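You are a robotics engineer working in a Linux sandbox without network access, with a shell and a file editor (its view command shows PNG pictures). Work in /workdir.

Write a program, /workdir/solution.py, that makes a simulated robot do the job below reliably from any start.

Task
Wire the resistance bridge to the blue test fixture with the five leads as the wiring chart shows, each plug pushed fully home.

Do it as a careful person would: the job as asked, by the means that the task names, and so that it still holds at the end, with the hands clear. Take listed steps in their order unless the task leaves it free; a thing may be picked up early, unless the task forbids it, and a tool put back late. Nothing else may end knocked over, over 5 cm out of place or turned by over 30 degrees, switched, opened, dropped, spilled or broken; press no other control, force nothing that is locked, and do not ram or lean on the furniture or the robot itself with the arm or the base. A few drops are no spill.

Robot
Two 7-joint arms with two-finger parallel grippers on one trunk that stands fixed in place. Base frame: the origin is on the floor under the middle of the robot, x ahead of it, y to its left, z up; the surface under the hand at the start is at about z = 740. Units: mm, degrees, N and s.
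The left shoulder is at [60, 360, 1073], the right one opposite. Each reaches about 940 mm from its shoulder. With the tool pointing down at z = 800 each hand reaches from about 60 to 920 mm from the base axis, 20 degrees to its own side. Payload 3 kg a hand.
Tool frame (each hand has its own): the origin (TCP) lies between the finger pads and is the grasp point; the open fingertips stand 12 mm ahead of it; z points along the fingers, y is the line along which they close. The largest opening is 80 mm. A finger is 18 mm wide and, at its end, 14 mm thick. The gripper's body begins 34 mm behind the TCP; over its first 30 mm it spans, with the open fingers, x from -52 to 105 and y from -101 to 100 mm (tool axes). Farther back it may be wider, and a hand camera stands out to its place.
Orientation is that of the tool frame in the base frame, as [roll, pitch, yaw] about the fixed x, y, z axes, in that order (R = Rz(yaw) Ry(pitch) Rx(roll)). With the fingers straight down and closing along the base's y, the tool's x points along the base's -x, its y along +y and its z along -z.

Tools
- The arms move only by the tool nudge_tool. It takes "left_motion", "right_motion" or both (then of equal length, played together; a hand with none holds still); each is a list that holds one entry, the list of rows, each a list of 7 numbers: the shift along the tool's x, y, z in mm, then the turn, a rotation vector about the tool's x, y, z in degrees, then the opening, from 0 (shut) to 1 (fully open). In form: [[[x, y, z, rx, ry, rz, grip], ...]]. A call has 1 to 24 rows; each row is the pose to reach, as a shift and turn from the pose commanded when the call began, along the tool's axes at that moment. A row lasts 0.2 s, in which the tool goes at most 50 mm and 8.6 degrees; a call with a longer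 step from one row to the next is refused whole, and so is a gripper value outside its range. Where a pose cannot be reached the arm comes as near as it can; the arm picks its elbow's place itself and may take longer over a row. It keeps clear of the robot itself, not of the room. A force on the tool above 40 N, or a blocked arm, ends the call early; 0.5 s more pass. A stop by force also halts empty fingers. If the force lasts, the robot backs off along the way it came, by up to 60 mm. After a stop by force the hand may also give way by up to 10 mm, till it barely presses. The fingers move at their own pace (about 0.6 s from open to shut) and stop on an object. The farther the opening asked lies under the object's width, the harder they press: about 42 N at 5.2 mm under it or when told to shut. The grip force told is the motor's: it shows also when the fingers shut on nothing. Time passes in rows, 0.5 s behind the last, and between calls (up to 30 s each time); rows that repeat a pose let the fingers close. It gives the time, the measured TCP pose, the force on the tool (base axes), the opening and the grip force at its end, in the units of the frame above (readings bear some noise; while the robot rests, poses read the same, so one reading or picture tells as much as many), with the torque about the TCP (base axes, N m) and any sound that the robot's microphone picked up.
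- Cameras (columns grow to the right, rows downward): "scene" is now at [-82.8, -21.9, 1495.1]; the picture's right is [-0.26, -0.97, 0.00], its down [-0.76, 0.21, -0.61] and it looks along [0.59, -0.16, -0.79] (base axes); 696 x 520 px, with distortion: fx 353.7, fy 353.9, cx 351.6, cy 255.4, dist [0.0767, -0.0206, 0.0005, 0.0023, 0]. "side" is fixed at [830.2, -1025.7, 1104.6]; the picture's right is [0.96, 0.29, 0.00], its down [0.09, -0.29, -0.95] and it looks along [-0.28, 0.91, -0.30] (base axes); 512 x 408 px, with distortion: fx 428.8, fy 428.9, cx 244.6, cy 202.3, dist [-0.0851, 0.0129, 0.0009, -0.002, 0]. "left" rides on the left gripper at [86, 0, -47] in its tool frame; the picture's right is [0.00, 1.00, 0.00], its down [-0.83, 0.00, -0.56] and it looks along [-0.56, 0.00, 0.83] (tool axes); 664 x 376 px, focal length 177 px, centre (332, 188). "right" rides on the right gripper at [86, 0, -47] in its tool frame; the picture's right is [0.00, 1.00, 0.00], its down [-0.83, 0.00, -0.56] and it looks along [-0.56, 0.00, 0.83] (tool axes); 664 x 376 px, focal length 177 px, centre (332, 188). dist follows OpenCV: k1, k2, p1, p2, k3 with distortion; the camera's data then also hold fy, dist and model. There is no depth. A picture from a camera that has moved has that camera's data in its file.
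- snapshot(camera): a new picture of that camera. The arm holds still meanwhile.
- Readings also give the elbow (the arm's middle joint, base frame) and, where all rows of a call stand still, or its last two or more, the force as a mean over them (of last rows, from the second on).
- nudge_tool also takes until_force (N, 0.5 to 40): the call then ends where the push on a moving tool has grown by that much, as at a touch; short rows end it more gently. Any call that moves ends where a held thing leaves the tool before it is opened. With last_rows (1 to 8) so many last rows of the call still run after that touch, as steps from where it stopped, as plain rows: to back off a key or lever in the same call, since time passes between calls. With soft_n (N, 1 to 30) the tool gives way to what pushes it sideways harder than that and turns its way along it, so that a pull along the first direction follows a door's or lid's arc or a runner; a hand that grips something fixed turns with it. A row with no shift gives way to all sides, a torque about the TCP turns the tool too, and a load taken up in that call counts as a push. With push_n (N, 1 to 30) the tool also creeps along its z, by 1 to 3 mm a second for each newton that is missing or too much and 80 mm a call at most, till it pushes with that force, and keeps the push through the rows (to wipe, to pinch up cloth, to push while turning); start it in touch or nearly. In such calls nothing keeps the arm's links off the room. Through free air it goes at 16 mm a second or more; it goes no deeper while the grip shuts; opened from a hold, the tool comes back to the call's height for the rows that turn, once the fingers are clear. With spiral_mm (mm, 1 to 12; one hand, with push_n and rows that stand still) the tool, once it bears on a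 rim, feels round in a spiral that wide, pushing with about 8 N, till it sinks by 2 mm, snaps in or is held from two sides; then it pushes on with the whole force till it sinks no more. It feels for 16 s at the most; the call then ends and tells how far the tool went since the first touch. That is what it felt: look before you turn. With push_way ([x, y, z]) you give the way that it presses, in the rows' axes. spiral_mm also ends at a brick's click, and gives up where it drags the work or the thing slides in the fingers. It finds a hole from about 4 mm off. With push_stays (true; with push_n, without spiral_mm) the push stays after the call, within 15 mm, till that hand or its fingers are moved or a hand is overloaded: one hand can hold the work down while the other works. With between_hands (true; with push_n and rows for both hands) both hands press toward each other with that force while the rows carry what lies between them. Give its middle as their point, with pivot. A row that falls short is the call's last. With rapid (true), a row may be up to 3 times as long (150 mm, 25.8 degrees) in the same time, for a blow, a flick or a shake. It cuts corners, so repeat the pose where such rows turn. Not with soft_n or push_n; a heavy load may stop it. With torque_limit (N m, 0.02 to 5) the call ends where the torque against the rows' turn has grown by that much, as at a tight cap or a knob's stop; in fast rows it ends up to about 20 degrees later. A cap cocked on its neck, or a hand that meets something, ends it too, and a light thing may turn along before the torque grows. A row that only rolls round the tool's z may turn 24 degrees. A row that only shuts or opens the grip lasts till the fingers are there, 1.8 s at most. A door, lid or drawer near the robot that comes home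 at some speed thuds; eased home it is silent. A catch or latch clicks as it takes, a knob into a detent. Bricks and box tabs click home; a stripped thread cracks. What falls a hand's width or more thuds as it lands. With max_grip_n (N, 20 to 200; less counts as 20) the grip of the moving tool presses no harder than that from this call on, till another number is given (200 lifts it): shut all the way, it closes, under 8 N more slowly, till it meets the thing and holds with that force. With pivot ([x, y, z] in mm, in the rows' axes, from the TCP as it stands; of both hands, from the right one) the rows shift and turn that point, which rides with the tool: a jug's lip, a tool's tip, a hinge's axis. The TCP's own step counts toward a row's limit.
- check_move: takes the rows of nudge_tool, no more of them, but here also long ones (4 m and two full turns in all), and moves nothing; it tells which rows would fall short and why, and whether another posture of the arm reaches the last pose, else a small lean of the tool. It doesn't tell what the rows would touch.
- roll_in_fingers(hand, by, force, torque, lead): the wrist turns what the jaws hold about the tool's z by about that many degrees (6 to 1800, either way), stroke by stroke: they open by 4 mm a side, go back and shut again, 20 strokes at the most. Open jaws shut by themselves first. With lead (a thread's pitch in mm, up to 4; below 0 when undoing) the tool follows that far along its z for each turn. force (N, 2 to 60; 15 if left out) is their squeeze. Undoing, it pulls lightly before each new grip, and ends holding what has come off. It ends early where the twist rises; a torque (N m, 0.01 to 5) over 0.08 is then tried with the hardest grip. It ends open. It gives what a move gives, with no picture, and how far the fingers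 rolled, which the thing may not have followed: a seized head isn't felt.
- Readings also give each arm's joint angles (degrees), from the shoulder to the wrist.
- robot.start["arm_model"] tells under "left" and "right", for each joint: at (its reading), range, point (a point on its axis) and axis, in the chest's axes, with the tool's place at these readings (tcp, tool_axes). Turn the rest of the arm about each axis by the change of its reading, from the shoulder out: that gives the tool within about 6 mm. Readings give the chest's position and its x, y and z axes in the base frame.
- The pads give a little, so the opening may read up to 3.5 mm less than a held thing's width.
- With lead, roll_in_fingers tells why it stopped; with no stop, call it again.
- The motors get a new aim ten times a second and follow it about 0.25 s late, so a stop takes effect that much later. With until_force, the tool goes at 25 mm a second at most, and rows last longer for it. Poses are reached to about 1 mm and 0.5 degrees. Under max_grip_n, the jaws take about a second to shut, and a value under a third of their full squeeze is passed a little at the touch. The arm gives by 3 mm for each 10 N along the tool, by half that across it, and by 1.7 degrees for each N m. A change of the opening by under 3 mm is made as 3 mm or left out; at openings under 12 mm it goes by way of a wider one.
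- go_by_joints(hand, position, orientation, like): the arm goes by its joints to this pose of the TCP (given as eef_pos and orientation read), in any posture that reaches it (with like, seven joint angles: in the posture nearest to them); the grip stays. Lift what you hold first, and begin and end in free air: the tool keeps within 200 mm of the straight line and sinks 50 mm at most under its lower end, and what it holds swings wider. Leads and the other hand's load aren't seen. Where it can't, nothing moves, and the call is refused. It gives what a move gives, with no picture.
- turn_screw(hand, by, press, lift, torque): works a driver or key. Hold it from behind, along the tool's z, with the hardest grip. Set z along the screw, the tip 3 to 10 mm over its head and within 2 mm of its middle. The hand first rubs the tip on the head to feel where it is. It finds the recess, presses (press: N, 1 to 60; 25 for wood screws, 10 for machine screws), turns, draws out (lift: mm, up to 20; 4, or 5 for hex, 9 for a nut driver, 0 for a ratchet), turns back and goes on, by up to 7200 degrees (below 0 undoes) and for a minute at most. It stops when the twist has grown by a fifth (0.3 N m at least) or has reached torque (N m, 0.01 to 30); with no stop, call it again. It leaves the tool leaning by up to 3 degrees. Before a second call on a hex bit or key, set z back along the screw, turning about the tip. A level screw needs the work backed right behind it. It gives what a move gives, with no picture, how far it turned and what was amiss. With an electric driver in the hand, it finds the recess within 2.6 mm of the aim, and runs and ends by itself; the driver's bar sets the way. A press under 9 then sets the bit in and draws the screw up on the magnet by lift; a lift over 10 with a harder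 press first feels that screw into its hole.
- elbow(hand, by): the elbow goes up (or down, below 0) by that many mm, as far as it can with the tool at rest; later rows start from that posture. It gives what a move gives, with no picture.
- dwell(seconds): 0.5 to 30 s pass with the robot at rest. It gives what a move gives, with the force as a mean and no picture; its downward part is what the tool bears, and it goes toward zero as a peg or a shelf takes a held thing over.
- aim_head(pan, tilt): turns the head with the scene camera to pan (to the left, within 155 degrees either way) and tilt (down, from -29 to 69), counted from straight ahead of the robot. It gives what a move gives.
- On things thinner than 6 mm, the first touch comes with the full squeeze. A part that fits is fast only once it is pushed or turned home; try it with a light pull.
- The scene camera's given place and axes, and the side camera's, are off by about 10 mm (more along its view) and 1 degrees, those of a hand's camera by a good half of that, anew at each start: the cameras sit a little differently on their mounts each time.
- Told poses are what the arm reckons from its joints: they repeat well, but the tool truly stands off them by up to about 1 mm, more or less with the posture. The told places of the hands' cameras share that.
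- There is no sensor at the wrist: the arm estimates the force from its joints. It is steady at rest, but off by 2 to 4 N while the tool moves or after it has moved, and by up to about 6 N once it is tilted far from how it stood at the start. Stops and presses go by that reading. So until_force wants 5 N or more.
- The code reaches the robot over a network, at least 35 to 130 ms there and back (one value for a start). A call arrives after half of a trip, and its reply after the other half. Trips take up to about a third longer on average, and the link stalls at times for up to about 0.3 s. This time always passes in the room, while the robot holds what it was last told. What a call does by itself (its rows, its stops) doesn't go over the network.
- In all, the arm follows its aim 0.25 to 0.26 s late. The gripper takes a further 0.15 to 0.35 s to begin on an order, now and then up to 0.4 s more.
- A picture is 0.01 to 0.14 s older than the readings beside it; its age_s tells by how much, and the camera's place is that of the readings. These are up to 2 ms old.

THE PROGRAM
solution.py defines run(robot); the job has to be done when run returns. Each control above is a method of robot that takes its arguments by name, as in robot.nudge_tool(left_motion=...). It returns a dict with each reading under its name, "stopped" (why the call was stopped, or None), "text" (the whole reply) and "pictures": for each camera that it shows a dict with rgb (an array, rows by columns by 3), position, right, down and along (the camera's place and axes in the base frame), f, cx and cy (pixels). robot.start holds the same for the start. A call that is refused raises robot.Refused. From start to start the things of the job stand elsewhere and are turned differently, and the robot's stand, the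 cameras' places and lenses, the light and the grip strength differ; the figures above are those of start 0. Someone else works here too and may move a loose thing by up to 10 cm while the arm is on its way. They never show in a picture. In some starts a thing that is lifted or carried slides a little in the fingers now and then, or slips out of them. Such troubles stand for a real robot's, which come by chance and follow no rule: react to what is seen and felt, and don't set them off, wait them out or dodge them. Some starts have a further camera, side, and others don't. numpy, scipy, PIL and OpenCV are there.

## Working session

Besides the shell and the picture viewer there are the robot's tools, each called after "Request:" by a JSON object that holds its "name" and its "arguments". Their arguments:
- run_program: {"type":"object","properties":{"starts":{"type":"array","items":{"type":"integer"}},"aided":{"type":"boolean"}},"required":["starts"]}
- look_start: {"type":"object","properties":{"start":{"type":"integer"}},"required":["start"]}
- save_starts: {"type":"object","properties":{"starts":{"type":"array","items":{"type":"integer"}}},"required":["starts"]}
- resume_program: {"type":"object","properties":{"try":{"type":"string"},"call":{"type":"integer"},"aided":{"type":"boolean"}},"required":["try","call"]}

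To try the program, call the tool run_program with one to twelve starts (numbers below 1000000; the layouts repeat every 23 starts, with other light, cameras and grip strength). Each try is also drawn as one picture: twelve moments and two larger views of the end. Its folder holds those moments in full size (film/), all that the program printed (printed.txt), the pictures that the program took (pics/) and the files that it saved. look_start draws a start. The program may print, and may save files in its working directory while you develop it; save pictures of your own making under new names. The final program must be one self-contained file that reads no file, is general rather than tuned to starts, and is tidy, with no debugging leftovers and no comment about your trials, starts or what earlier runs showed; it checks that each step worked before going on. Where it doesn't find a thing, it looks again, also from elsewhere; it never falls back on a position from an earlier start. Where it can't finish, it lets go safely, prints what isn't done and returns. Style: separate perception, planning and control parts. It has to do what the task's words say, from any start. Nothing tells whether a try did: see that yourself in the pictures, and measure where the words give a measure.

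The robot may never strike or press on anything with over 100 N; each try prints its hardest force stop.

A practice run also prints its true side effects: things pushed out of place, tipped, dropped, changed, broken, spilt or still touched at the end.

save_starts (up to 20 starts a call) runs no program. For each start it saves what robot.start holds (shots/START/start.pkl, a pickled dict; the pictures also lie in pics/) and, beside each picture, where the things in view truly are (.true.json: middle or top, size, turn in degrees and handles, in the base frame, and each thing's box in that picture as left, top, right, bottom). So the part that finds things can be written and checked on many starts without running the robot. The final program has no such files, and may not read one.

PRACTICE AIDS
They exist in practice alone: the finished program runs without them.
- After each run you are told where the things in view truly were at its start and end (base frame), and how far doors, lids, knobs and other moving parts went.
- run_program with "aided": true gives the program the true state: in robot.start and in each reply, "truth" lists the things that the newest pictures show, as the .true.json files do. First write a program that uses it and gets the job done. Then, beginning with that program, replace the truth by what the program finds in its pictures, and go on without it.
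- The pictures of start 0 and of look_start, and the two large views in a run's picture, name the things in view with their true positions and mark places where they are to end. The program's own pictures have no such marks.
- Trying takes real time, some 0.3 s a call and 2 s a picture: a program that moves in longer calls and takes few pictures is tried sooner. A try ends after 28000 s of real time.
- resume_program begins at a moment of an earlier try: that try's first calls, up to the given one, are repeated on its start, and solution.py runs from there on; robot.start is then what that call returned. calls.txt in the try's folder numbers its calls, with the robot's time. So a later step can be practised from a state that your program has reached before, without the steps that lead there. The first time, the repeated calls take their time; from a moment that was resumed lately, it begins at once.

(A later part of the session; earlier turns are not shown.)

View /workdir/runs/043_start316/film.png

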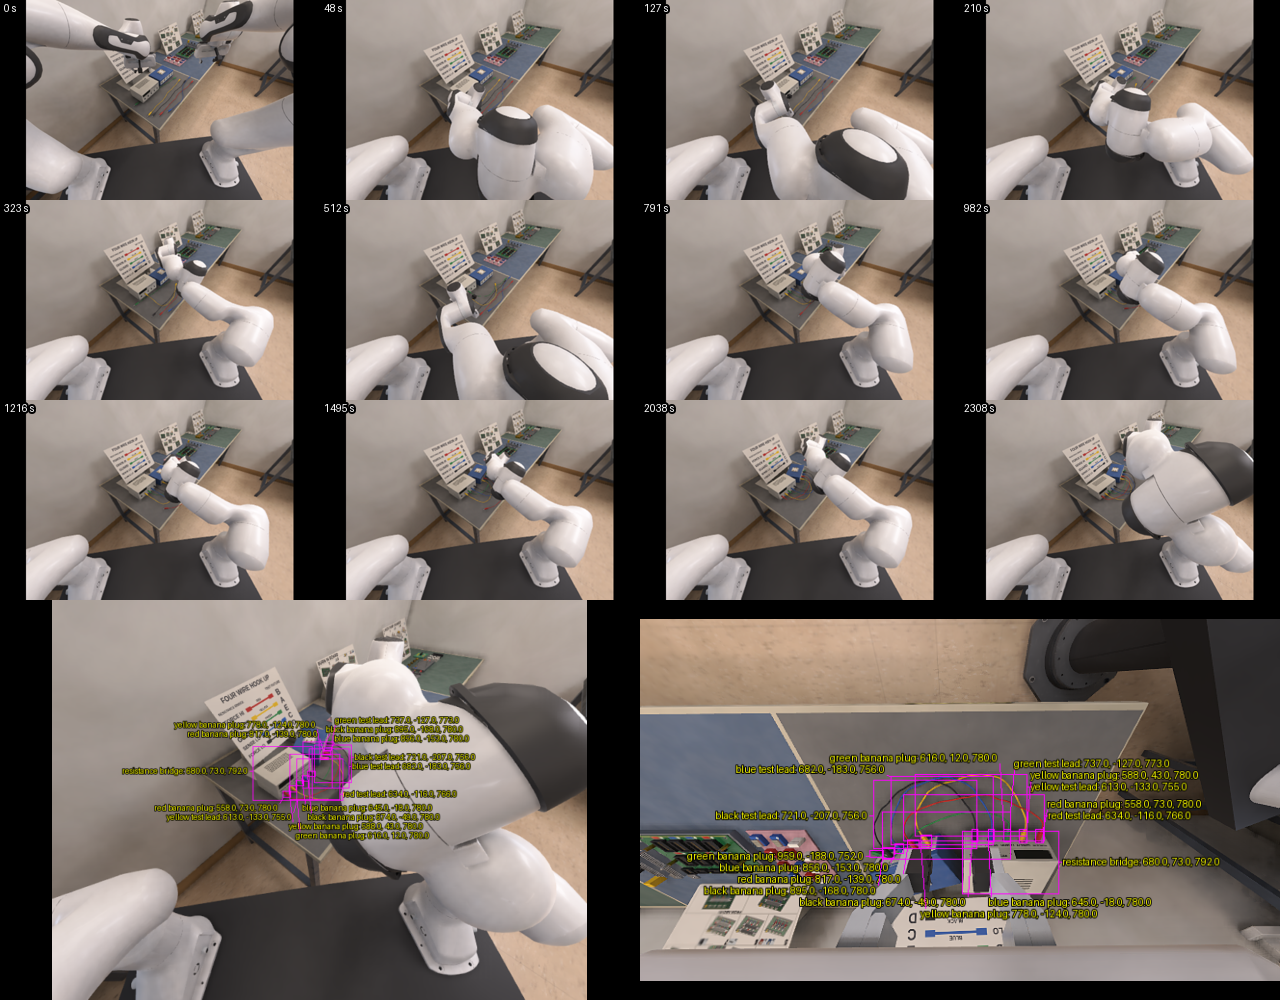

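```bash
cd /workdir && cmp solution.py final_043.py && echo same && wc -l src/*.py && cat src/q_job.py
```

```text
same
   206 src/a_geometry.py
   172 src/b_sockets.py
   322 src/c_leads.py
   147 src/d_print.py
   368 src/h_plan.py
   127 src/m_arm.py
   163 src/n_scout.py
   296 src/p_hand.py
   259 src/q_job.py
  2060 total

# =============================================================================
# Control: the job
# =============================================================================

PARKED = Pose(np.array([180.0, 650.0, 1100.0]), 0.0, 0.0)
MAX_ROUNDS, MAX_SETBACKS, MAX_RESCUES, MAX_DRAWS, PATIENCE = 80, 14, 4, 4, 3
PROUD = 3.4
HAND_ROOM = 115.0       # beside a seated plug


@dataclass(eq=False)
class End:
    """One end of a lead, the socket that it is for, and how it has gone so far."""
    colour: str
    box: int
    index: int
    plug: Plug = None
    setbacks: float = 0.0
    mishaps: int = 0
    rescues: int = 0
    tried: list = field(default_factory=list)
    at_socket: bool = False
    hemmed: bool = False

    def __str__(self):
        return f"the {self.colour} lead to socket {self.index + 1} of the {BOX_NAMES[self.box]}"


class Job:
    """Works through the ends of the leads, looking again before each action."""

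    def __init__(self, robot):
        self.robot, self.arm = robot, Arm(robot, "right")
        self.scout = Scout(self.arm)
        self.bench = self.handler = self.top = None
        self.ends = []
        self.freed = {}     # each end whose lead was hooked under a box, with the plug by which the box was lifted

    def prepare(self):
        Arm(self.robot, "left").go(PARKED)
        self.arm.take_posture()
        self.arm.opening = RELEASE_OPENING
        self.scout.survey()
        self.bench, self.handler = self.scout.bench, Handler(self.arm, self.scout)
        self.ends = [End(*end) for end in working_order(self.scout.chart())]
        self.handler.feel_table(bare_spots(self.bench, self.scout.overview()))

    def is_done(self, end):
        return (end.box, end.index) in self.bench.plugged

    def mark_done(self, end):
        self.bench.plugged[end.box, end.index] = end.colour
        end.at_socket = False
        for other in self.ends:
            other.mishaps = min(other.mishaps, PATIENCE - 1)

    def open_ends(self):
        return [end for end in self.ends if not self.is_done(end)]

    def partner(self, end):
        return next(other for other in self.ends if other.colour == end.colour and other is not end)

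    def find_ends(self):
        """Looks over the table and gives each open end its loose plug, the left one to the bridge."""
        self.top, frame = self.scout.overview(), self.bench.frame
        for end in self.ends:
            end.plug = None
        for colour in COLOURS:
            ends = sorted((end for end in self.open_ends() if end.colour == colour and not end.at_socket),
                          key=lambda end: end.box)
            plugs = find_plugs(self.top, colour, 5, self.seated_cable(ends[0])) if ends else []
            plugs = [plug for plug in plugs if plug.score > PLAIN_PLUG[colour] - 0.1]
            plugs = sorted(likeliest_ends(self.top, plugs, len(ends)), key=lambda plug: frame.local(plug.middle)[0])
            if len(plugs) == 1 and len(ends) == 2 and frame.local(plugs[0].middle)[0] > 130:
                ends = ends[1:]
            for end, plug in zip(ends, plugs):
                end.plug = plug

    def seated_cable(self, end):
        """The way from where an end's cable is last seen to its other plug, or None if that isn't seated."""
        other = self.partner(end)
        if not self.is_done(other):
            return None
        panel = self.bench.panels[other.box]
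        place = panel.point((other.index - 2) * SOCKET_PITCH, -25, PLUG_RADIUS)
        return cable_end(self.top, Plug(end.colour, place, panel.heading))

    def cable_of(self, end, plug):
        """The way along an end's cable, from its plug, or else from where it is last seen."""
        if plug:
            return trace_cable(self.top, plug)
        other = self.partner(end)
        return cable_end(self.top, other.plug) if other.plug else self.seated_cable(end)

    def look_for(self, end):
        """A close look at an end's plug, where it seemed to be or else where its cable ends; either may be None."""
        near, places, cable = None, [end.plug.middle] if end.plug else [], self.cable_of(end, None)
        if (cable is not None and self.bench.margin(cable[0]) > BRINK
                and all(np.linalg.norm(cable[0] - place) > 60 for place in places)):
            places.append(cable[0])
        for place in places:
            near, plug = self.scout.close_up(end.colour, place, self.seated_cable(end))
            if plug:
                return near, plug
        return near, None

    def plan(self, end, may_insert, pull):
        """Finds the next action for an end."""
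        near, plug = self.look_for(end)
        cable, limit = self.cable_of(end, plug), 9.0 + 2 * end.setbacks
        log('   plug', plug and (self.bench.frame.local(plug.middle)[:2], int(plug.heading), '%.2f' % plug.score), 'unseen' * (not end.plug))
        if cable is None:
            return None
        top = self.scout.strip(self.top.views + near.views) if near else self.top
        planner = Planner(self.bench, top, end)
        action = planner.draw(plug, cable, limit, pull) if pull else planner.best(plug, cable, limit, may_insert)
        if action and action.kind == INSERT:
            action = planner.best(self.scout.measure(near, plug), cable, limit, may_insert)
        return action

    def recover(self, end):
        """Pushes home a plug that has been left in its socket, if it is there."""
        end.at_socket = self.scout.seated(end.box)[end.index] == end.colour
        if end.at_socket:
            log('   reseat')
            self.handler.reseat(end)
            self.mark_done(end)

    def advance(self, end, may_insert=True, pull=0.0):
        """One action for an end whose plug lies loose."""
        action, end.hemmed = self.plan(end, may_insert and not end.hemmed, pull), False
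        if action is None:
            raise Mishap("there is no way to take it just now")
        log('  ', action.kind, '%.1f beh %d hd %d lean %d op %d' % (action.cost, action.behind, action.pose.heading, action.pose.lean, action.opening), self.bench.frame.local(action.pose.position)[:2], action.end and (self.bench.frame.local(action.end.position)[:2], int(action.end.heading)))
        end.tried.append(action)
        if action.kind == INSERT:
            self.handler.insert(action, end)
            self.mark_done(end)
        else:
            (self.handler.shift if action.kind == SHIFT else self.handler.rake)(action)
            end.setbacks += 0.5

    def unhook(self, handle, hooked):
        """Steps a box back over the cable of a hooked end, with a seated plug for a handle."""
        self.scout.face_box(handle.box)
        self.handler.step_box_back(handle)
        self.freed[hooked] = handle
        self.scout.face_box(handle.box)

    def teeters(self, end):
        """Whether an end's plug lies so near the table's edge that a cable might drag it over."""
        margin = 27.0 if self.is_done(self.partner(end)) else 13.0
        return (self.bench.frame.local(end.plug.middle)[1] < TABLE_EDGE + margin
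                and end.plug.score > PLAIN_PLUG[end.colour] + 0.05)

    def hooks(self):
        """For each end whose cable is hooked under a box, the ends whose plugs could serve to lift that box."""
        hooks, stepped = {}, [handle.box for handle in self.freed.values()]
        for end in self.open_ends():
            box = end.plug and hooked_behind(self.bench, end.plug)
            if box is not None and box not in stepped:
                hooks[end] = [handle for handle in self.ends if handle.box == box and handle.setbacks < MAX_SETBACKS
                              and OUTER_SIDE[box] * (handle.index - 2) >= 0]
        return hooks

    def freeing_step(self, hooks):
        """Lifts a box over a hooked lead; then draws the lead out under the handle, lest it wind round that."""
        for end, handles in hooks.items():
            for handle in filter(self.is_done, handles):
                log('unhook', end)
                return handle, partial(self.unhook, hooked=end)
        for end, handle in self.freed.items():
            other = self.partner(end)
            if end.plug and other.plug and other.setbacks < MAX_DRAWS:
                beyond = outside(self.bench, handle.box, handle.index, end.plug.middle)
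                if beyond > -HAND_ROOM / 2:
                    log('draw', beyond)
                    return other, partial(self.advance, pull=beyond + HAND_ROOM)
        return None

    def next_step(self, hopeful):
        """The end to work on next, and what to call for it.

        A hooked lead is freed and plugged in before others can bury it.  An end that gives trouble
        lets another go first.  A plug that may fall or be boxed in is first moved.
        """
        for end in hopeful:
            if end.at_socket:
                return end, self.recover
        self.find_ends()
        hooks = self.hooks()
        step = self.freeing_step(hooks)
        if step:
            return step
        hooked, urgent = [end.colour for end in hooks], sum(hooks.values(), list(self.freed))
        end = min(hopeful, key=lambda end: (end.colour in hooked, end.mishaps // PATIENCE, end not in urgent))
        for other in hopeful:
            if (other is not end and other.plug and other.colour not in hooked and other.rescues < MAX_RESCUES
                    and (self.teeters(other) or would_box_in(self.bench, end.box, end.index, other.plug.middle))):
                log('rescue before', end)
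                return other, self.rescue
        return end, self.advance

    def rescue(self, end):
        end.rescues += 1
        self.advance(end, may_insert=False)

    def attempt(self, end, step):
        log(end, 't=%.0f' % self.arm.reply['time_s'])
        try:
            step(end)
        except (Mishap, self.robot.Refused) as mishap:
            print(f"Setback with {end}: {mishap}")
            log('   MISHAP', mishap)
            self.handler.let_go()
            end.hemmed = isinstance(mishap, Hemmed)
            end.setbacks, end.mishaps = end.setbacks + 1, end.mishaps + 1
            if not end.hemmed:
                self.scout.find_boxes()

    def inspect(self):
        """Looks at both panels, and reopens the ends whose plugs have come out or stand proud."""
        for box in (FIXTURE, BRIDGE):
            colours, protrusions = self.scout.seated(box), self.scout.protrusions(box)
            log('inspect', box, colours)
            for end in (end for end in self.ends if end.box == box):
                if colours[end.index] is None:
                    del self.bench.plugged[box, end.index]
                elif protrusions[end.index] > PROUD:
                    del self.bench.plugged[box, end.index]
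                    end.at_socket, end.setbacks = True, max(end.setbacks, MAX_SETBACKS - 2)

    def work(self):
        self.prepare()
        for _ in range(MAX_ROUNDS):
            if not self.open_ends():
                self.inspect()
            hopeful = [end for end in self.open_ends() if end.setbacks < MAX_SETBACKS]
            if not hopeful:
                break
            self.attempt(*self.next_step(hopeful))

    def leave(self):
        """Lets go, and takes the hand up out of the way."""
        if self.handler:
            self.handler.let_go()
            self.arm.go(Pose(self.bench.frame.point(130, -220, 300), unwound(self.bench.frame.heading), 0.0))


def run(robot):
    job = Job(robot)
    try:
        job.work()
    except Exception as reason:     # whatever ends the work, the hand has to let go
        print(f"Not done: {reason}")
    job.leave()
    for end in job.open_ends():
        print(f"Not done: {end}")
```

```bash
cd /workdir && cat src/p_hand.py
```

```text
# =============================================================================
# Control: handling a lead
# =============================================================================

PLUG_WIDTHS = (9.5, 13.8)
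TOUCH_FORCE, PULL_FORCE, DRAG_FORCE, FIRM_PUSH, HARD_PUSH = 7.0, 10.0, 14.0, 17.0, 26.0
ROCKING = (0.0, 2.5, -2.5, 5.0, -5.0, 0.0)
ENTERED, RAKE_GAP = 4.0, 1.5
BOX_LIFT, BOX_STEP = 20.0, 42.0


class Mishap(Exception):
    """A step didn't work, and may be tried again."""


class Hemmed(Mishap):
    """Another lead keeps the fingers from getting a good hold of the plug."""


class Handler:
    """Carries out the planner's actions.  Each begins and ends at the travelling height."""

    def __init__(self, arm, scout):
        self.arm, self.scout, self.bench = arm, scout, scout.bench
        self.taken = self.rest_force = None
        self.aim = 0.0      # how far to the right of where they are seen the sockets are felt

    def raised(self, pose, height=TRAVEL_HEIGHT):
        return within_reach(pose.at_height(self.bench.table + height))

    def inland(self, pose):
        """The pose, moved in from the front edge of the table."""
        frame = self.bench.frame
        return pose.shifted(max(0.0, -185.0 - frame.local(pose.position)[1]) * frame.inward)

    def rise(self):
        pose = self.arm.pose
        waypoints = [pose.shifted(40 * UP)] if pose.position[2] < self.bench.table + TRAVEL_HEIGHT - 50 else []
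        self.arm.go(*waypoints, self.raised(pose, TRAVEL_HEIGHT + 6), step=20.0)

    def come_down(self, pose, beyond=3.0):
        """Brings the fingertips down to a pose, or on to what they meet before."""
        hover = pose.shifted(16 * UP)
        if not (self.arm.go(self.raised(pose), pose.at_height(self.bench.table + 80), step=30.0)
                and self.arm.go(hover, step=5.0, until_force=DRAG_FORCE)):
            raise Mishap("the way down is blocked")
        self.arm.settle(hover)
        if not self.arm.is_at(hover):
            raise Mishap("the place is out of reach")
        self.arm.go(pose.shifted(-beyond * UP), step=2.0, until_force=TOUCH_FORCE)
        log('    down', self.arm.position - pose.position, self.arm.force, self.arm.reply['stopped'] is not None, self.arm.reading('joint angles'))

    def feel_table(self, poses):
        """Touches the table in these poses, to learn how it lies in the arm's own reckoning."""
        touches = []
        for pose in poses:
            self.arm.opening = NARROW_OPENING
            self.arm.keep_posture()
            with suppress(Mishap):
                self.come_down(pose, beyond=9.0)
                if self.arm.reply["stopped"]:
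                    touches.append(self.arm.position - touch_height(self.arm.pose.lean) * UP)
            self.rise()
        self.arm.opening = RELEASE_OPENING
        if len(touches) >= 4:
            self.bench.fit_ground(touches)
        log('ground', self.bench.relief * [1, 1000, 1000], [(self.bench.frame.local(t).round(1).tolist(), round(float(t[2] - self.bench.ground(t)), 1)) for t in touches])

    def release(self):
        self.arm.grip(max(self.arm.opening, RELEASE_OPENING))
        self.taken = None
        self.rise()
        self.shed()

    def shed(self):
        """Leaves no cable on the fingers, where it would drag the boxes along."""
        arm = self.arm
        for angle in (55.0, 60.0, 64.0):
            before = self.scout.view()
            arm.grip(arm.FULL_OPENING)
            if not hangs_on_fingers(before, self.scout.view()):
                arm.go(self.raised(arm.pose, CLEAR_HEIGHT))
                break
            if arm.go(self.raised(replace(arm.pose, lean=0.0), CLEAR_HEIGHT), step=5.0, until_force=PULL_FORCE):
                arm.sway(angle)
                arm.sway(-angle)
            arm.grip(RELEASE_OPENING)
        arm.opening = RELEASE_OPENING

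    def begin(self, action):
        """Brings the fingers down for an action, and backs off if they come to stand on something."""
        self.arm.opening = action.opening
        self.come_down(action.pose)
        if self.arm.position[2] > action.pose.position[2] + (2.5 if action.kind == INSERT else 8.0):
            self.arm.nudge(4 * UP)
            raise Hemmed("the fingers stop short of the table")

    def take(self, action):
        """Shuts the fingers on a lead."""
        self.begin(action)
        self.arm.grip(0.0)
        self.taken = self.arm.pose
        log('    took', self.arm.width, self.arm.position - action.pose.position)

    def lift(self):
        """Lifts what has been taken, first drawing it out from under seated plugs; False if it is held fast."""
        under = any(plug.distance(self.taken.position) < 25 for plug in self.bench.seated_plugs(bottom=0))
        free = self.taken.shifted(-35.0 * under * self.bench.frame.inward)
        return (self.arm.go(self.taken.shifted(8 * UP), free.shifted(8 * UP), step=4.0, until_force=DRAG_FORCE)
                and self.arm.go(free.shifted(40 * UP), self.raised(self.inland(free)),
                                step=5.0, until_force=PULL_FORCE))

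    def lay(self, pose):
        """Sets down what the fingers hold."""
        if self.arm.go(self.raised(pose), pose.at_height(self.bench.table + 80), step=20.0):
            self.arm.go(pose.shifted(12 * UP), step=5.0, until_force=DRAG_FORCE)
            self.arm.go(pose, step=3.0, until_force=TOUCH_FORCE)
        self.release()

    def let_go(self):
        """Puts back whatever the fingers still hold, and rises."""
        if self.taken and self.arm.width > 0.5 and self.arm.position[2] > self.taken.position[2] + 10:
            self.rise()
            self.lay(self.inland(self.taken))
        else:
            self.release()

    def shift(self, action):
        self.take(action)
        if self.arm.width < 0.5:
            raise Mishap("the fingers shut on nothing")
        if not (self.lift()
                and self.arm.go(*action.detour, self.raised(action.end), step=12.0, until_force=PULL_FORCE)):
            log('    shift stopped', self.arm.reply['stopped'], self.arm.force)
            raise Mishap("the lead is caught, or has slipped")
        self.lay(action.end)

    def rake(self, action):
        self.begin(action)
        end = action.end.at_height(self.arm.position[2] + RAKE_GAP)
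        self.arm.settle(action.pose.at_height(end.position[2]), tolerance=0.5)
        self.arm.go(end, step=5.0, until_force=DRAG_FORCE)
        stroke = np.linalg.norm(self.arm.position - action.pose.position)
        log('    raked', self.arm.position - end.position, self.arm.force, self.arm.reply['stopped'])
        self.arm.nudge(3 * unit(action.pose.position - action.end.position) + 3 * UP)
        self.rise()
        if stroke < 35.0:
            raise Mishap("the lead is caught")

    def check_hold(self):
        if not PLUG_WIDTHS[0] < self.arm.width < PLUG_WIDTHS[1]:
            log('    width', self.arm.width, self.arm.reply['stopped'], self.bench.frame.local(self.arm.position))
            raise Mishap("no single plug is between the fingers")

    def felt_panel(self, end):
        """An end's panel, where it is felt rather than seen."""
        panel = self.bench.panels[end.box]
        rise = self.bench.ground(panel.socket(end.index)) - self.bench.table
        return replace(panel, middle=panel.middle + self.aim * panel.right + rise * UP)

    def at_socket(self, end, hold, depth):
        return hold.at_socket(self.felt_panel(end), end.index, depth)

    def tip_place(self, end, hold):
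        """The held plug's tip against the mouth of the socket: to the right, in, and up."""
        panel = self.felt_panel(end)
        return panel.local(self.arm.position + self.arm.axes @ hold.tip) - panel.local(panel.socket(end.index))

    def insert(self, action, end):
        """Takes a loose plug to its socket and pushes it home."""
        arm, plug = self.arm, action.plug
        self.take(action)
        self.check_hold()
        taken, shut = self.taken, replace(plug, middle=plug.along(-action.behind), heading=self.taken.heading)
        hold = Hold((shut.along(action.behind + PIN_TIP) - taken.position) @ taken.axes * [1, 0, 1],
                    taken.lean + plug.dip)
        front = self.raised(self.at_socket(end, hold, -45))
        moved = self.lift() and arm.go(replace(front, position=arm.position), front, step=20.0, until_force=DRAG_FORCE)
        self.check_hold()
        if not moved:
            raise Mishap("the lead is caught")
        view = self.scout.view()
        back = arm.position + arm.axes @ hold.tip - (PIN_TIP - BODY_BACK) * direction(front.heading)
        if held_colour(view, self.bench, arm.pose, back) != end.colour:
            raise Mishap("another plug is between the fingers")
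        moved = self.scout.follow(view, end.box, SURE_MATCH)
        if moved is None or moved > FAR_MOVE:
            self.scout.face_box(end.box)
        arm.go(self.raised(self.at_socket(end, hold, -30)), step=20.0)
        end.at_socket = True
        if not arm.go(self.at_socket(end, hold, -25).shifted(20 * UP), self.at_socket(end, hold, -9),
                      step=5.0, until_force=DRAG_FORCE):
            raise Mishap("the way to the socket is blocked")
        self.check_hold()
        if not any(self.enter(end, hold, offset) for offset in (0.0, 4.0, -4.0)):
            self.withdraw(end)
            raise Mishap("the pin didn't find the socket")
        self.push_home(end, hold)

    def take_seated(self, end, depth, lean):
        """Takes hold of a plug that is this deep in its socket."""
        hold = Hold.usual(lean)
        self.arm.opening = RELEASE_OPENING
        self.come_down(self.at_socket(end, hold, depth), beyond=0.0)
        self.arm.settle(self.at_socket(end, hold, depth), tolerance=0.4)
        self.rest_force, self.arm.snapped = self.arm.force, False
        self.arm.grip(0.0)
        self.check_hold()
        return hold

    def reseat(self, end):
        """Pushes home a plug that has been left in its socket."""
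        hold = self.take_seated(end, HOME_DEPTH - 5, reseat_lean(self.bench, end.box, end.index))
        place = self.bench.panels[end.box].point((end.index - 2) * SOCKET_PITCH, -130, touch_height(INSERT_LEAN))
        self.taken = Pose(place, self.arm.pose.heading, INSERT_LEAN)
        self.push_home(end, hold)

    def step_box_back(self, end):
        """Lifts a box's front by a seated plug and sets it down further back, so that its feet step over a cable."""
        arm, panel = self.arm, self.bench.panels[end.box]
        self.take_seated(end, HOME_DEPTH + 1.5, INSERT_LEAN)
        start = arm.position
        for shift in (BOX_LIFT * UP, BOX_STEP * panel.inward):
            if not arm.go(arm.pose.shifted(shift), step=2.0, until_force=HARD_PUSH):
                break
            log('    stage', panel.local(arm.position) - panel.local(start), (arm.force - self.rest_force) @ hand_axes(panel.heading, 0) * [-1, -1, -1], arm.pose.lean, arm.width)
        arm.go(arm.pose.at_height(start[2]).shifted(-2.0 * panel.inward), step=2.0, until_force=HARD_PUSH)
        log('    step', panel.local(arm.position) - panel.local(start), (arm.force - self.rest_force) @ hand_axes(panel.heading, 0) * [-1, -1, -1], arm.width, arm.reply['stopped'])
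        self.bench.panels[end.box] = Panel(panel.middle + (arm.position - start) * [1, 1, 0], panel.heading)
        self.release()

    def withdraw(self, end):
        """Draws the plug back from the panel, or leaves it in its socket if that holds it."""
        back = self.arm.pose.shifted(-35 * self.bench.panels[end.box].inward)
        if not self.arm.go(back, step=2.0, until_force=TOUCH_FORCE + 2):
            log('    left in', self.arm.position - back.position)
            self.release()

    def enter(self, end, hold, offset):
        """Feels the pin into the socket, aiming this much above it; whether it went in."""
        arm, inward = self.arm, self.bench.panels[end.box].inward
        before = self.at_socket(end, hold, -9).shifted(offset * UP)
        arm.settle(before, tolerance=0.4)
        if not arm.is_at(before):
            raise Mishap("the socket is out of reach")
        self.rest_force, arm.snapped = arm.force, False
        arm.go(before.shifted(23 * inward), step=1.5, until_force=TOUCH_FORCE)
        log('    enter', offset, self.tip_place(end, hold), 'aim %.1f' % self.aim, arm.snapped)
        if self.tip_place(end, hold)[1] < ENTERED + 2 and arm.width > PLUG_WIDTHS[0]:
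            arm.nudge(np.zeros(3), rows=4, push_n=11.0, spiral_mm=5.0, push_way=[*map(float, inward @ arm.axes)])
            log('    spiral', self.tip_place(end, hold), str(arm.reply['stopped'])[31:50], arm.snapped)
        self.check_hold()
        if self.tip_place(end, hold)[1] < ENTERED and not arm.snapped:
            arm.nudge(-10 * inward)
            return False
        return True

    def push_home(self, end, hold):
        """Pushes an entered plug till it snaps in, and lets go of it.

        A plug that slants in the fingers finds its socket too high or too low, and would wedge.
        So the hand first turns about the pin by as much, and then rocks if need be.
        """
        arm, panel, tilt = self.arm, self.felt_panel(end), 0.0
        aside, _, rise = self.tip_place(end, hold)
        slant = np.degrees(np.clip(rise, -7, 7) / np.linalg.norm(hold.tip)) if abs(rise) > 0.8 else 0.0
        pivot = panel.socket(end.index) + 4 * panel.inward
        for angle in slant + np.array(ROCKING):
            if not arm.snapped and angle != tilt and self.may_tilt(end, hold, angle - tilt, pivot):
                arm.tilt(angle - tilt, pivot)
                log('      rock %.1f' % angle, self.tip_place(end, hold), '%.1f' % arm.pose.lean, 'SNAP' * arm.snapped)
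                tilt = angle
            self.press(end, hold, FIRM_PUSH, HOME_DEPTH + 4)
        self.press(end, hold, HARD_PUSH, HOME_DEPTH + 5)
        arm.nudge(-0.2 * max((self.rest_force - arm.force) @ panel.inward - 4, 0) * panel.inward)
        if not arm.snapped:
            self.withdraw(end)
            raise Mishap("the plug didn't go home")
        self.aim += 0.5 * np.clip(aside, -2, 2)
        self.release()

    def may_tilt(self, end, hold, angle, pivot):
        """Whether the hand, tilted by so much, would keep off the box till the plug is home."""
        pose, rest = self.arm.pose, max(HOME_DEPTH - self.tip_place(end, hold)[1], 0.0)
        tilted = replace(pose, lean=pose.lean + angle)
        tilted.position = pivot + tilted.axes @ pose.axes.T @ (pose.position - pivot) + rest * direction(pose.heading)
        return angle > 0 or clears([self.bench.boxes()[end.box]], tilted)

    def press(self, end, hold, force, depth):
        """Pushes in short steps till the plug snaps in, or this force or depth is reached."""
        arm, inward = self.arm, self.bench.panels[end.box].inward
        while not arm.snapped and self.tip_place(end, hold)[1] < depth:
            if (self.rest_force - arm.force) @ inward >= force or not arm.nudge(1.2 * inward):
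                break
            log('      push', self.tip_place(end, hold)[[1, 0, 2]], (arm.force - self.rest_force) @ hand_axes(heading_of(inward), 0) * [1, 1, -1], '%.1f' % arm.width, '%.1f %.1f' % (arm.pose.heading - heading_of(inward), arm.pose.lean - hold.lean), 'SNAP' * arm.snapped)
```

```bash
cd /workdir && cat src/m_arm.py && cat src/n_scout.py
```

```text
# =============================================================================
# Control: one arm
# =============================================================================

class Arm:
    """Moves one arm through poses, and keeps its latest readings."""

    MAX_POSES, MAX_ROWS, MAX_STEP, MAX_TURN = 18, 24, 48.0, 8.2
    FULL_OPENING = 80.0
    POSTURE = [-55.0, -60.0, 75.0, 135.0, 60.0, 75.0, -25.0]

    def __init__(self, robot, side):
        self.robot, self.side = robot, side
        self.reply = robot.start
        self.opening = self.FULL_OPENING
        self.snapped = False

    def reading(self, name):
        return np.array(self.reply[f"{self.side}_{name}"], float)

    @property
    def position(self):
        return self.reading("eef_pos")

    @property
    def width(self):
        return float(self.reading("width"))

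    @property
    def force(self):
        return self.reading("ft_force")

    @property
    def axes(self):
        return Rotation.from_euler("xyz", self.reading("orientation"), degrees=True).as_matrix()

    @property
    def pose(self):
        axes = self.axes
        heading = unwound(heading_of(axes[:, 1]) - 90.0)
        return Pose(self.position, heading, np.degrees(np.arctan2(-axes[2, 0], -axes[2, 2])))

    def rows_to(self, poses):
        """The rows that lead through these poses, with more between them where a step would be too long."""
        position, axes, moves = self.position, self.axes, [np.zeros(6)]
        for pose in poses:
            move = np.concatenate([(pose.position - position) @ axes,
                                   Rotation.from_matrix(axes.T @ pose.axes).as_rotvec(degrees=True)])
            turn = np.degrees(Rotation.from_matrix(turned(moves[-1][3:]).T @ turned(move[3:])).magnitude())
            count = int(max(np.linalg.norm(move[:3] - moves[-1][:3]) / self.MAX_STEP, turn / self.MAX_TURN)) + 1
            moves += list(np.linspace(moves[-1], move, count + 1)[1:])
        return [[*map(float, move), self.opening / self.FULL_OPENING] for move in moves[1:]]

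    def play(self, rows, **options):
        self.reply = self.robot.nudge_tool(**{f"{self.side}_motion": [rows]}, **options)
        self.snapped |= "snap" in str(self.reply.get("heard"))
        return self.reply["stopped"] is None

    def nudge(self, shift, rows=2, **options):
        """Shifts the commanded pose, which under load is not the measured one."""
        row = [*map(float, shift @ self.axes), 0.0, 0.0, 0.0, self.opening / self.FULL_OPENING]
        return self.play([row] * rows, **options)

    def tilt(self, angle, about):
        """Adds to the commanded lean, turning about a place."""
        count = int(abs(angle) / 1.2) + 1
        rows = [[0.0, 0.0, 0.0, 0.0, -angle * min((k + 1) / count, 1.0), 0.0, self.opening / self.FULL_OPENING]
                for k in range(count + 1)]
        return self.play(rows, pivot=[*map(float, (about - self.position) @ self.axes)])

    def sway(self, angle):
        """Tips the hand sideways, and back again."""
        shares = [*np.linspace(0, 1, 9)[1:], 1.0, 1.0, *np.linspace(1, 0, 9)[1:]]
        return self.play([[0.0, 0.0, 0.0, float(share * angle), 0.0, 0.0, self.opening / self.FULL_OPENING]
                          for share in shares])

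    def go(self, *targets, step=35.0, turn=7.0, **options):
        """Moves through the poses, by at most step mm and turn degrees a row; False if stopped or short."""
        path, last = [], self.pose
        for target in targets:
            angle = np.hypot(target.heading - last.heading, target.lean - last.lean)
            count = int(max(np.linalg.norm(target.position - last.position) / step, angle / turn)) + 1
            poses = [last.towards(target, (k + 1) / count) for k in range(count)]
            path += [within_reach(pose) if angle > 30 else pose for pose in poses[:-1]] + [target]
            last = target
        for part in np.array_split(np.arange(len(path)), -(-len(path) // self.MAX_POSES)):
            if not self.play(self.rows_to([path[k] for k in part])[:self.MAX_ROWS], **options):
                return False
            if not self.is_at(path[part[-1]], distance=15.0, angle=8.0):
                return False
        return True

    def settle(self, target, tolerance=0.6):
        """Corrects the pose until it is within the tolerance."""
        for _ in range(3):
            if np.linalg.norm(self.position - target.position) < tolerance:
                break
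            self.go(target)

    def is_at(self, pose, distance=2.5, angle=2.5):
        askew = np.degrees(Rotation.from_matrix(self.axes.T @ pose.axes).magnitude())
        return np.linalg.norm(self.position - pose.position) < distance and askew < angle

    def take_posture(self):
        """Goes to a high pose by the joints, with the elbow swung inwards."""
        self.reply = self.robot.go_by_joints(hand=self.side, position=[470.0, -280.0, 1070.0],
                                             orientation=[180.0, 0.0, 180.0], like=self.POSTURE)

    def keep_posture(self, lost=False):
        """Brings the elbow back to its swing; the tool stays where it is unless the posture is lost."""
        elbow = posture(self.pose)[0]
        if abs(elbow[2] - self.reading("elbow")[2]) > 20:
            self.reply = self.robot.elbow(hand=self.side, by=float(elbow[2] - self.reading("elbow")[2]))
        joints = self.reading("joint angles")
        if lost or np.linalg.norm(elbow - self.reading("elbow")) > 150 or joints[0] < -150 or joints[5] < 0:
            log('      POSTURE LOST', lost, self.reading('joint angles'), self.reading('elbow') - elbow)
            self.go(within_reach(self.pose.at_height(max(self.position[2], 1000.0))))
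            self.take_posture()

    def grip(self, opening):
        self.opening = opening
        self.nudge(np.zeros(3))

    def picture(self):
        return self.robot.snapshot(camera=self.side)["pictures"][self.side]


# =============================================================================
# Control: looking
# =============================================================================

CAMERA = np.array([86.0, 0.0, -47.0])
SEARCH_POSES = [Pose(np.array([x, y, NOMINAL_TABLE + 250.0]), heading, 20.0) for x, y, heading in (
    (450, -150, 20), (450, 0, 20), (400, -300, 45), (450, -150, -20), (400, 150, -10), (450, 100, 55))]
SURVEY_VIEWS = (((10, -170, 150), -40, 10), ((0, -130, 190), 0, -20), ((0, -160, 150), 45, 10))
LABEL_HEIGHTS = ((49.5, 62.0), (49.0, 64.0))
FRONT_VIEW, FURTHER_VIEWS = (0, -165, 165), ((0, -250, 190), (-100, -220, 180), (100, -220, 180))
PLAIN_MATCH, SURE_MATCH, FAR_MOVE = 0.55, 0.66, 12.0
PLAIN_PLUG = {colour: 0.62 if colour == "black" else 0.5 for colour in COLOURS}


class Scout:
    """Takes the hand's camera round the bench and keeps what is known of it up to date."""

    def __init__(self, arm):
        self.arm, self.mount = arm, Mount()
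        self.bench, self.faces = None, []

    def view(self):
        return View(self.arm.picture(), self.mount, self.arm.opening)

    def look(self, frame, place, turn, lean):
        """A picture with the camera at a place in a panel's frame."""
        heading = unwound(frame.heading + turn)
        pose = within_reach(Pose(frame.point(*place) - hand_axes(heading, lean) @ CAMERA, heading, lean))
        for lost in (False, True):
            self.arm.keep_posture(lost)
            if self.arm.go(pose):
                break
        return self.view()

    def look_down(self, right, inward):
        """A picture of the table around a place in the bench's frame."""
        return self.look(self.bench.frame, (right + 25, min(inward, -45), 185), 90, -10)

    def search(self):
        """Looks about till one picture shows both rows of sockets; gives the bridge's first."""
        for pose in SEARCH_POSES:
            self.arm.go(pose)
            for row in find_panels(self.view(), NOMINAL_TABLE):
                for right in (0, 130, -130):
                    view = self.look(row, (right, -200, 170), 0, 15)
                    panels = find_panels(view, NOMINAL_TABLE)
                    if len(panels) == 2:
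                        return view, sorted(panels, key=lambda panel: blueness(view, panel))
        raise Unfinished("the bridge and the fixture weren't found")

    def survey(self):
        """Measures the camera's mount and both panels, afresh if the pictures don't agree."""
        for _ in range(3):
            first, panels = self.search()
            between = Panel((panels[BRIDGE].middle + panels[FIXTURE].middle) / 2, panels[BRIDGE].heading)
            views = [first] + [self.look(between, *stand) for stand in SURVEY_VIEWS]
            fronts = [self.look(panel, (0, -140, 118), 0, 30) for panel in panels]
            mount = Mount()
            for _ in range(3):
                mount, panels, misses = calibrate(views + fronts, panels, mount)
            if (len(misses) >= 20 and np.median(np.abs(misses)) < 0.8
                    and all(len(sight_sockets(*seen)) >= 4 for seen in zip(fronts, panels))):
                self.mount, self.bench = mount, Bench(panels[BRIDGE], panels, mat_colour(views[2], between))
                self.faces = [Face(*seen) for seen in zip(fronts, panels, LABEL_HEIGHTS)]
                return
        raise Unfinished("the sockets couldn't be measured")

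    def chart(self):
        """Reads the wiring chart, from further places if need be."""
        for place in ((130, -40, 380), (70, -60, 400), (190, -60, 400), (130, -120, 330)):
            wiring = read_chart(self.look(self.bench.frame, place, 0, 36), self.bench, self.faces)
            if wiring:
                return wiring
        raise Unfinished("the wiring chart couldn't be read")

    def follow(self, view, box, proof=PLAIN_MATCH):
        """Notes where a picture shows a box to stand; gives how far it has moved, or None if it isn't seen.

        A move is only believed if the match is as good as the proof asked for.
        """
        known, face, plugged = self.bench.panels[box], self.faces[box], self.bench.plugged_sockets(box)
        score, panel = face.locate(view, known, 8, plugged)
        if score < SURE_MATCH:
            score, panel = max((score, panel), face.locate(view, known, 110, plugged), key=lambda pair: pair[0])
        aside, inward, _ = known.local(panel.middle)
        log('    follow', box, '%.2f' % score, known.local(panel.middle)[:2], '%.1f' % (panel.heading - known.heading))
        moved = abs(aside) > 1.5 or abs(inward) > 3.0 or abs(panel.heading - known.heading) > 2.0
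        if score < (proof if moved else PLAIN_MATCH):
            return None
        if moved:
            self.bench.panels[box] = panel
        return np.hypot(aside, inward)

    def face_box(self, box):
        """A picture of a box's panel from in front, wherever the box now stands."""
        places = [FRONT_VIEW] + list(FURTHER_VIEWS)
        for _ in range(8):
            view = self.look(self.bench.panels[box], places[0], 0, 20)
            moved = self.follow(view, box)
            if moved is not None and moved < FAR_MOVE and places[0] == FRONT_VIEW:
                return view
            places = places[1:] + places[:1] if moved is None else [FRONT_VIEW] + list(FURTHER_VIEWS)
        raise Unfinished(f"the {BOX_NAMES[box]} wasn't found again")

    def find_boxes(self):
        for box in (FIXTURE, BRIDGE):
            self.face_box(box)

    def strip(self, views):
        """The whole strip of table in front of the boxes."""
        return TopView(views, self.bench, (-230, -290), (560, 90), 1.25)

    def overview(self):
        rights = sorted((-130, 60, 250, 440), reverse=self.bench.frame.local(self.arm.position)[0] > 150)
        return self.strip([self.look_down(right, -110) for right in rights])

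    def around(self, view, place, reach):
        right, inward, _ = self.bench.frame.local(place)
        return TopView([view], self.bench, (right - reach, max(inward - reach, -320)),
                       (right + reach, inward + reach), 1.0)

    def close_up(self, colour, place, cable):
        """The table around a place, and the plug of this colour there, if any; from aside if it is hidden."""
        for aside in (0, 85, -70):
            for _ in range(2):
                right, inward, _ = self.bench.frame.local(place)
                top = self.around(self.look_down(right + aside, inward), place, 125)
                plugs = find_plugs(top, colour, 1, cable)
                plug = plugs[0] if plugs and plugs[0].score > PLAIN_PLUG[colour] else None
                if plug is None or np.linalg.norm((plug.middle - place)[:2]) < 50:
                    break
                place = plug.middle
            if plug:
                break
        return top, plug

    def measure(self, top, plug):
        """The plug with its height and dip, from a second picture taken from its side."""
        frame = self.bench.frame
        side = min(direction(plug.heading + 90), direction(plug.heading - 90), key=lambda way: way @ frame.inward)
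        right, inward, _ = frame.local(plug.along(-25) + 130 * side)
        view = self.look(frame, (right, inward, 185), plug.heading - frame.heading, -10)
        aside = self.around(view, plug.middle, 70)
        measured = refine_plug([top, aside], plug)
        log('   measure %.2f -> %.2f dip %.1f lift %.1f' % (plug.score, measured.score, measured.dip, measured.middle[2] - plug.middle[2]), (measured.middle - plug.middle)[:2])
        ground = self.bench.ground(plug.middle)
        if measured.score > 0.8 * plug.score:
            return resting(measured, ground)
        return replace(plug, middle=np.append(plug.middle[:2], ground + PLUG_RADIUS))

    def seated(self, box):
        """The colour of the plug in each socket of a box, or None."""
        view = self.face_box(box)
        return [seated_colour(view, self.bench, box, index) for index in range(5)]

    def protrusions(self, box):
        """How much further than the others each of a box's five plugs stands out."""
        panel = self.bench.panels[box]
        view = self.look(panel, (0, -90, 195), 0, 0)
        lengths = np.array([seated_length(view, panel, index) for index in range(5)])
        log('   lengths', lengths)
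        return lengths - np.median(lengths)
```

```bash
cd /workdir && cat runs/043_start316/printed.txt | head -40; ls runs/043_start316; sed -n 676,790p runs/043_start316/calls.txt | cut -c1-220; cat res2.py; cat mk.sh; cat dbg2.py; cat e15.py
```

```text
Setback with the black lead to socket 5 of the bridge: the plug didn't go home
Setback with the black lead to socket 4 of the fixture: the plug didn't go home
Setback with the black lead to socket 4 of the fixture: the plug didn't go home
Setback with the black lead to socket 4 of the fixture: the plug didn't go home
Setback with the black lead to socket 4 of the fixture: the plug didn't go home
Setback with the black lead to socket 4 of the fixture: the plug didn't go home
Setback with the black lead to socket 4 of the fixture: the plug didn't go home
Setback with the black lead to socket 4 of the fixture: the plug didn't go home
Setback with the black lead to socket 4 of the fixture: the plug didn't go home
Setback with the black lead to socket 4 of the fixture: the plug didn't go home
Setback with the black lead to socket 4 of the fixture: the plug didn't go home
Setback with the black lead to socket 4 of the fixture: the plug didn't go home
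Setback with the black lead to socket 4 of the fixture: the plug didn't go home
Setback with the black lead to socket 4 of the fixture: the plug didn't go home
Setback with the black lead to socket 4 of the fixture: the plug didn't go home
Setback with the green lead to socket 5 of the fixture: there is no way to take it just now
Setback with the green lead to socket 5 of the fixture: there is no way to take it just now
Setback with the green lead to socket 5 of the fixture: there is no way to take it just now
Setback with the green lead to socket 5 of the fixture: there is no way to take it just now
Setback with the green lead to socket 5 of the fixture: there is no way to take it just now
Setback with the green lead to socket 5 of the fixture: there is no way to take it just now
Setback with the green lead to socket 5 of the fixture: there is no way to take it just now
Setback with the green lead to socket 5 of the fixture: there is no way to take it just now
Setback with the green lead to socket 5 of the fixture: there is no way to take it just now
Setback with the green lead to socket 5 of the fixture: there is no way to take it just now
Setback with the green lead to socket 5 of the fixture: there is no way to take it just now
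Setback with the green lead to socket 5 of the fixture: there is no way to take it just now
Setback with the green lead to socket 5 of the fixture: there is no way to take it just now
Not done: the black lead to socket 4 of the fixture
Not done: the green lead to socket 5 of the fixture
calls.txt
film
film.png
pics
printed.txt
solution.py
676 1108.3 s nudge_tool
677 1109.2 s nudge_tool
678 1110.2 s nudge_tool
679 1111.2 s nudge_tool
680 1112.6 s nudge_tool
681 1114.0 s nudge_tool
682 1115.8 s nudge_tool
683 1115.8 s snapshot
684 1117.7 s nudge_tool
685 1117.7 s snapshot
686 1118.7 s nudge_tool
687 1120.9 s nudge_tool
688 1122.1 s nudge_tool
689 1122.2 s snapshot
690 1123.8 s nudge_tool
691 1123.9 s snapshot
692 1124.9 s nudge_tool
693 1126.0 s elbow
694 1127.2 s nudge_tool
695 1127.3 s snapshot
696 1129.9 s nudge_tool
697 1130.0 s snapshot
698 1132.5 s nudge_tool
699 1132.6 s snapshot
700 1134.5 s nudge_tool
701 1135.9 s nudge_tool
702 1138.1 s nudge_tool
703 1139.9 s nudge_tool
704 1140.9 s nudge_tool
705 1141.9 s nudge_tool
706 1142.9 s nudge_tool
707 1143.8 s nudge_tool
708 1144.8 s nudge_tool
709 1145.8 s nudge_tool
710 1147.2 s nudge_tool
711 1149.0 s nudge_tool
712 1151.2 s nudge_tool
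713 1152.2 s nudge_tool
714 1154.8 s nudge_tool
715 1156.6 s nudge_tool
716 1157.6 s nudge_tool
717 1158.5 s nudge_tool
718 1159.5 s nudge_tool
719 1160.5 s nudge_tool
720 1162.4 s nudge_tool
721 1163.8 s nudge_tool
722 1165.5 s nudge_tool
723 1165.6 s snapshot
724 1167.4 s nudge_tool
725 1167.5 s snapshot
726 1168.5 s nudge_tool
727 1170.3 s nudge_tool
728 1171.5 s nudge_tool
729 1171.6 s snapshot
730 1173.2 s nudge_tool
731 1173.2 s snapshot
732 1174.2 s nudge_tool
733 1175.9 s nudge_tool
734 1176.0 s snapshot
735 1178.5 s nudge_tool
736 1178.6 s snapshot
737 1181.1 s nudge_tool
738 1181.2 s snapshot
739 1183.1 s nudge_tool
740 1184.5 s nudge_tool
741 1185.2 s nudge_tool
742 1186.0 s nudge_tool
743 1188.2 s nudge_tool
744 1189.0 s nudge_tool
745 1189.8 s nudge_tool
746 1191.2 s nudge_tool
747 1192.2 s nudge_tool
748 1193.2 s nudge_tool
749 1194.1 s nudge_tool
750 1195.1 s nudge_tool
751 1196.1 s nudge_tool
752 1197.1 s nudge_tool
753 1198.5 s nudge_tool
754 1200.3 s nudge_tool
755 1202.5 s nudge_tool
756 1203.5 s nudge_tool
757 1206.0 s nudge_tool
758 1207.8 s nudge_tool
759 1208.8 s nudge_tool
760 1209.8 s nudge_tool
761 1210.8 s nudge_tool
762 1211.8 s nudge_tool
763 1212.8 s nudge_tool
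764 1213.8 s nudge_tool
765 1214.8 s nudge_tool
766 1215.8 s nudge_tool
767 1216.8 s nudge_tool
768 1217.8 s nudge_tool
769 1218.7 s nudge_tool
770 1220.1 s nudge_tool
771 1221.5 s nudge_tool
772 1223.1 s nudge_tool
773 1223.2 s snapshot
774 1225.0 s nudge_tool
775 1225.2 s snapshot
776 1226.2 s nudge_tool
777 1227.8 s nudge_tool
778 1229.0 s nudge_tool
779 1229.0 s snapshot
780 1231.0 s nudge_tool
781 1231.1 s snapshot
782 1232.1 s nudge_tool
783 1233.8 s nudge_tool
784 1233.9 s snapshot
785 1236.4 s nudge_tool
786 1236.5 s snapshot
787 1239.8 s nudge_tool
788 1239.9 s snapshot
789 1242.7 s nudge_tool
790 1244.0 s nudge_tool
def resume2(run,pk,missing,panels=None):
    def prepare(self):
        import json
        t,s,P,w,k,names,starts=pickle.load(open('/workdir/'+pk,'rb')); sc=self.scout; sc.mount=Mount(t,s); P=[Panel(*p) for p in P]
        def load(n):
            j=json.load(open(f'/workdir/runs/{run}/pics/{n}_right.json')); j['rgb']=cv2.imread(f'/workdir/runs/{run}/pics/{n}_right.png')[...,::-1]; return View(j,sc.mount,24.)
        sc.faces=[Face(load(names[k+4+i]),P[i],LABEL_HEIGHTS[i]) for i in (0,1)]
        self.ends=[End(*e) for e in working_order(dict(red=(0,1),yellow=(1,0),green=(2,4),blue=(3,2),black=(4,3)))]
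        sc.bench=self.bench=Bench(P[0],list(P),w,{(e.box,e.index):e.colour for e in self.ends if (e.box,e.index) not in missing})
        for n,p in (panels or {}).items(): self.bench.panels[n]=p
        self.handler=Handler(self.arm,sc); self.arm.opening=RELEASE_OPENING; self.stepped={0}
        pickle.dump((t,s,[(p.middle,p.heading) for p in P],w,0),open('cal.pkl','wb'))
        sc.find_boxes()
    Job.prepare=prepare
#!/bin/bash
cat src/[a-y]_*.py dbg.py "$@" > solution.py
# ---- development wrappers ----
_survey=Scout.survey
def survey(self):
    _survey(self); pickle.dump((self.mount.turn,self.mount.shift,[(p.middle,p.heading) for p in self.bench.panels],self.bench.white,len(PICS)),open('cal.pkl','wb'))
    log('mount',self.mount.turn,self.mount.shift,[(p.middle,round(float(p.heading),1)) for p in self.bench.panels])
Scout.survey=survey
_attempt=Job.attempt
def attempt(self,end,step):
    LOG.write('#p%d c%d '%(len(PICS),CALLS[0]))
    with open('state.pkl','ab') as f: pickle.dump((len(PICS),CALLS[0],[(p.middle,p.heading) for p in self.bench.panels],dict(self.bench.plugged),self.handler.aim),f)
    return _attempt(self,end,step)
Job.attempt=attempt
CALLS=[0]
_run=run
class Counted:
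    def __init__(s,r): s.r=r
    def __getattr__(s,k):
        v=getattr(s.r,k)
        if k in('start','Refused'): return v
        def f(**kw): CALLS[0]+=1; return v(**kw)
        return f
def run(robot):
    t=time.time(); _run(Counted(robot)); log('END wall %.0f'%(time.time()-t))
_play=Arm.play
def play(self,rows,**o):
    ok=_play(self,rows,**o)
    [log('      SHORT', l[-90:], self.reading('joint angles')) for l in self.reply['text'].split('\n') if 'out of reach' in l]
    st=str(self.reply['stopped'])
    if not ok and (not o.keys()&{'until_force','spiral_mm'} or np.linalg.norm(self.force)>25): log('   STOP c%d'%CALLS[0],[sys._getframe(k).f_code.co_name for k in (1,2,3,4)],self.force,st[:150])
    return ok
Arm.play=play
resume('036_start270',156)
MAX_ROUNDS=8
```

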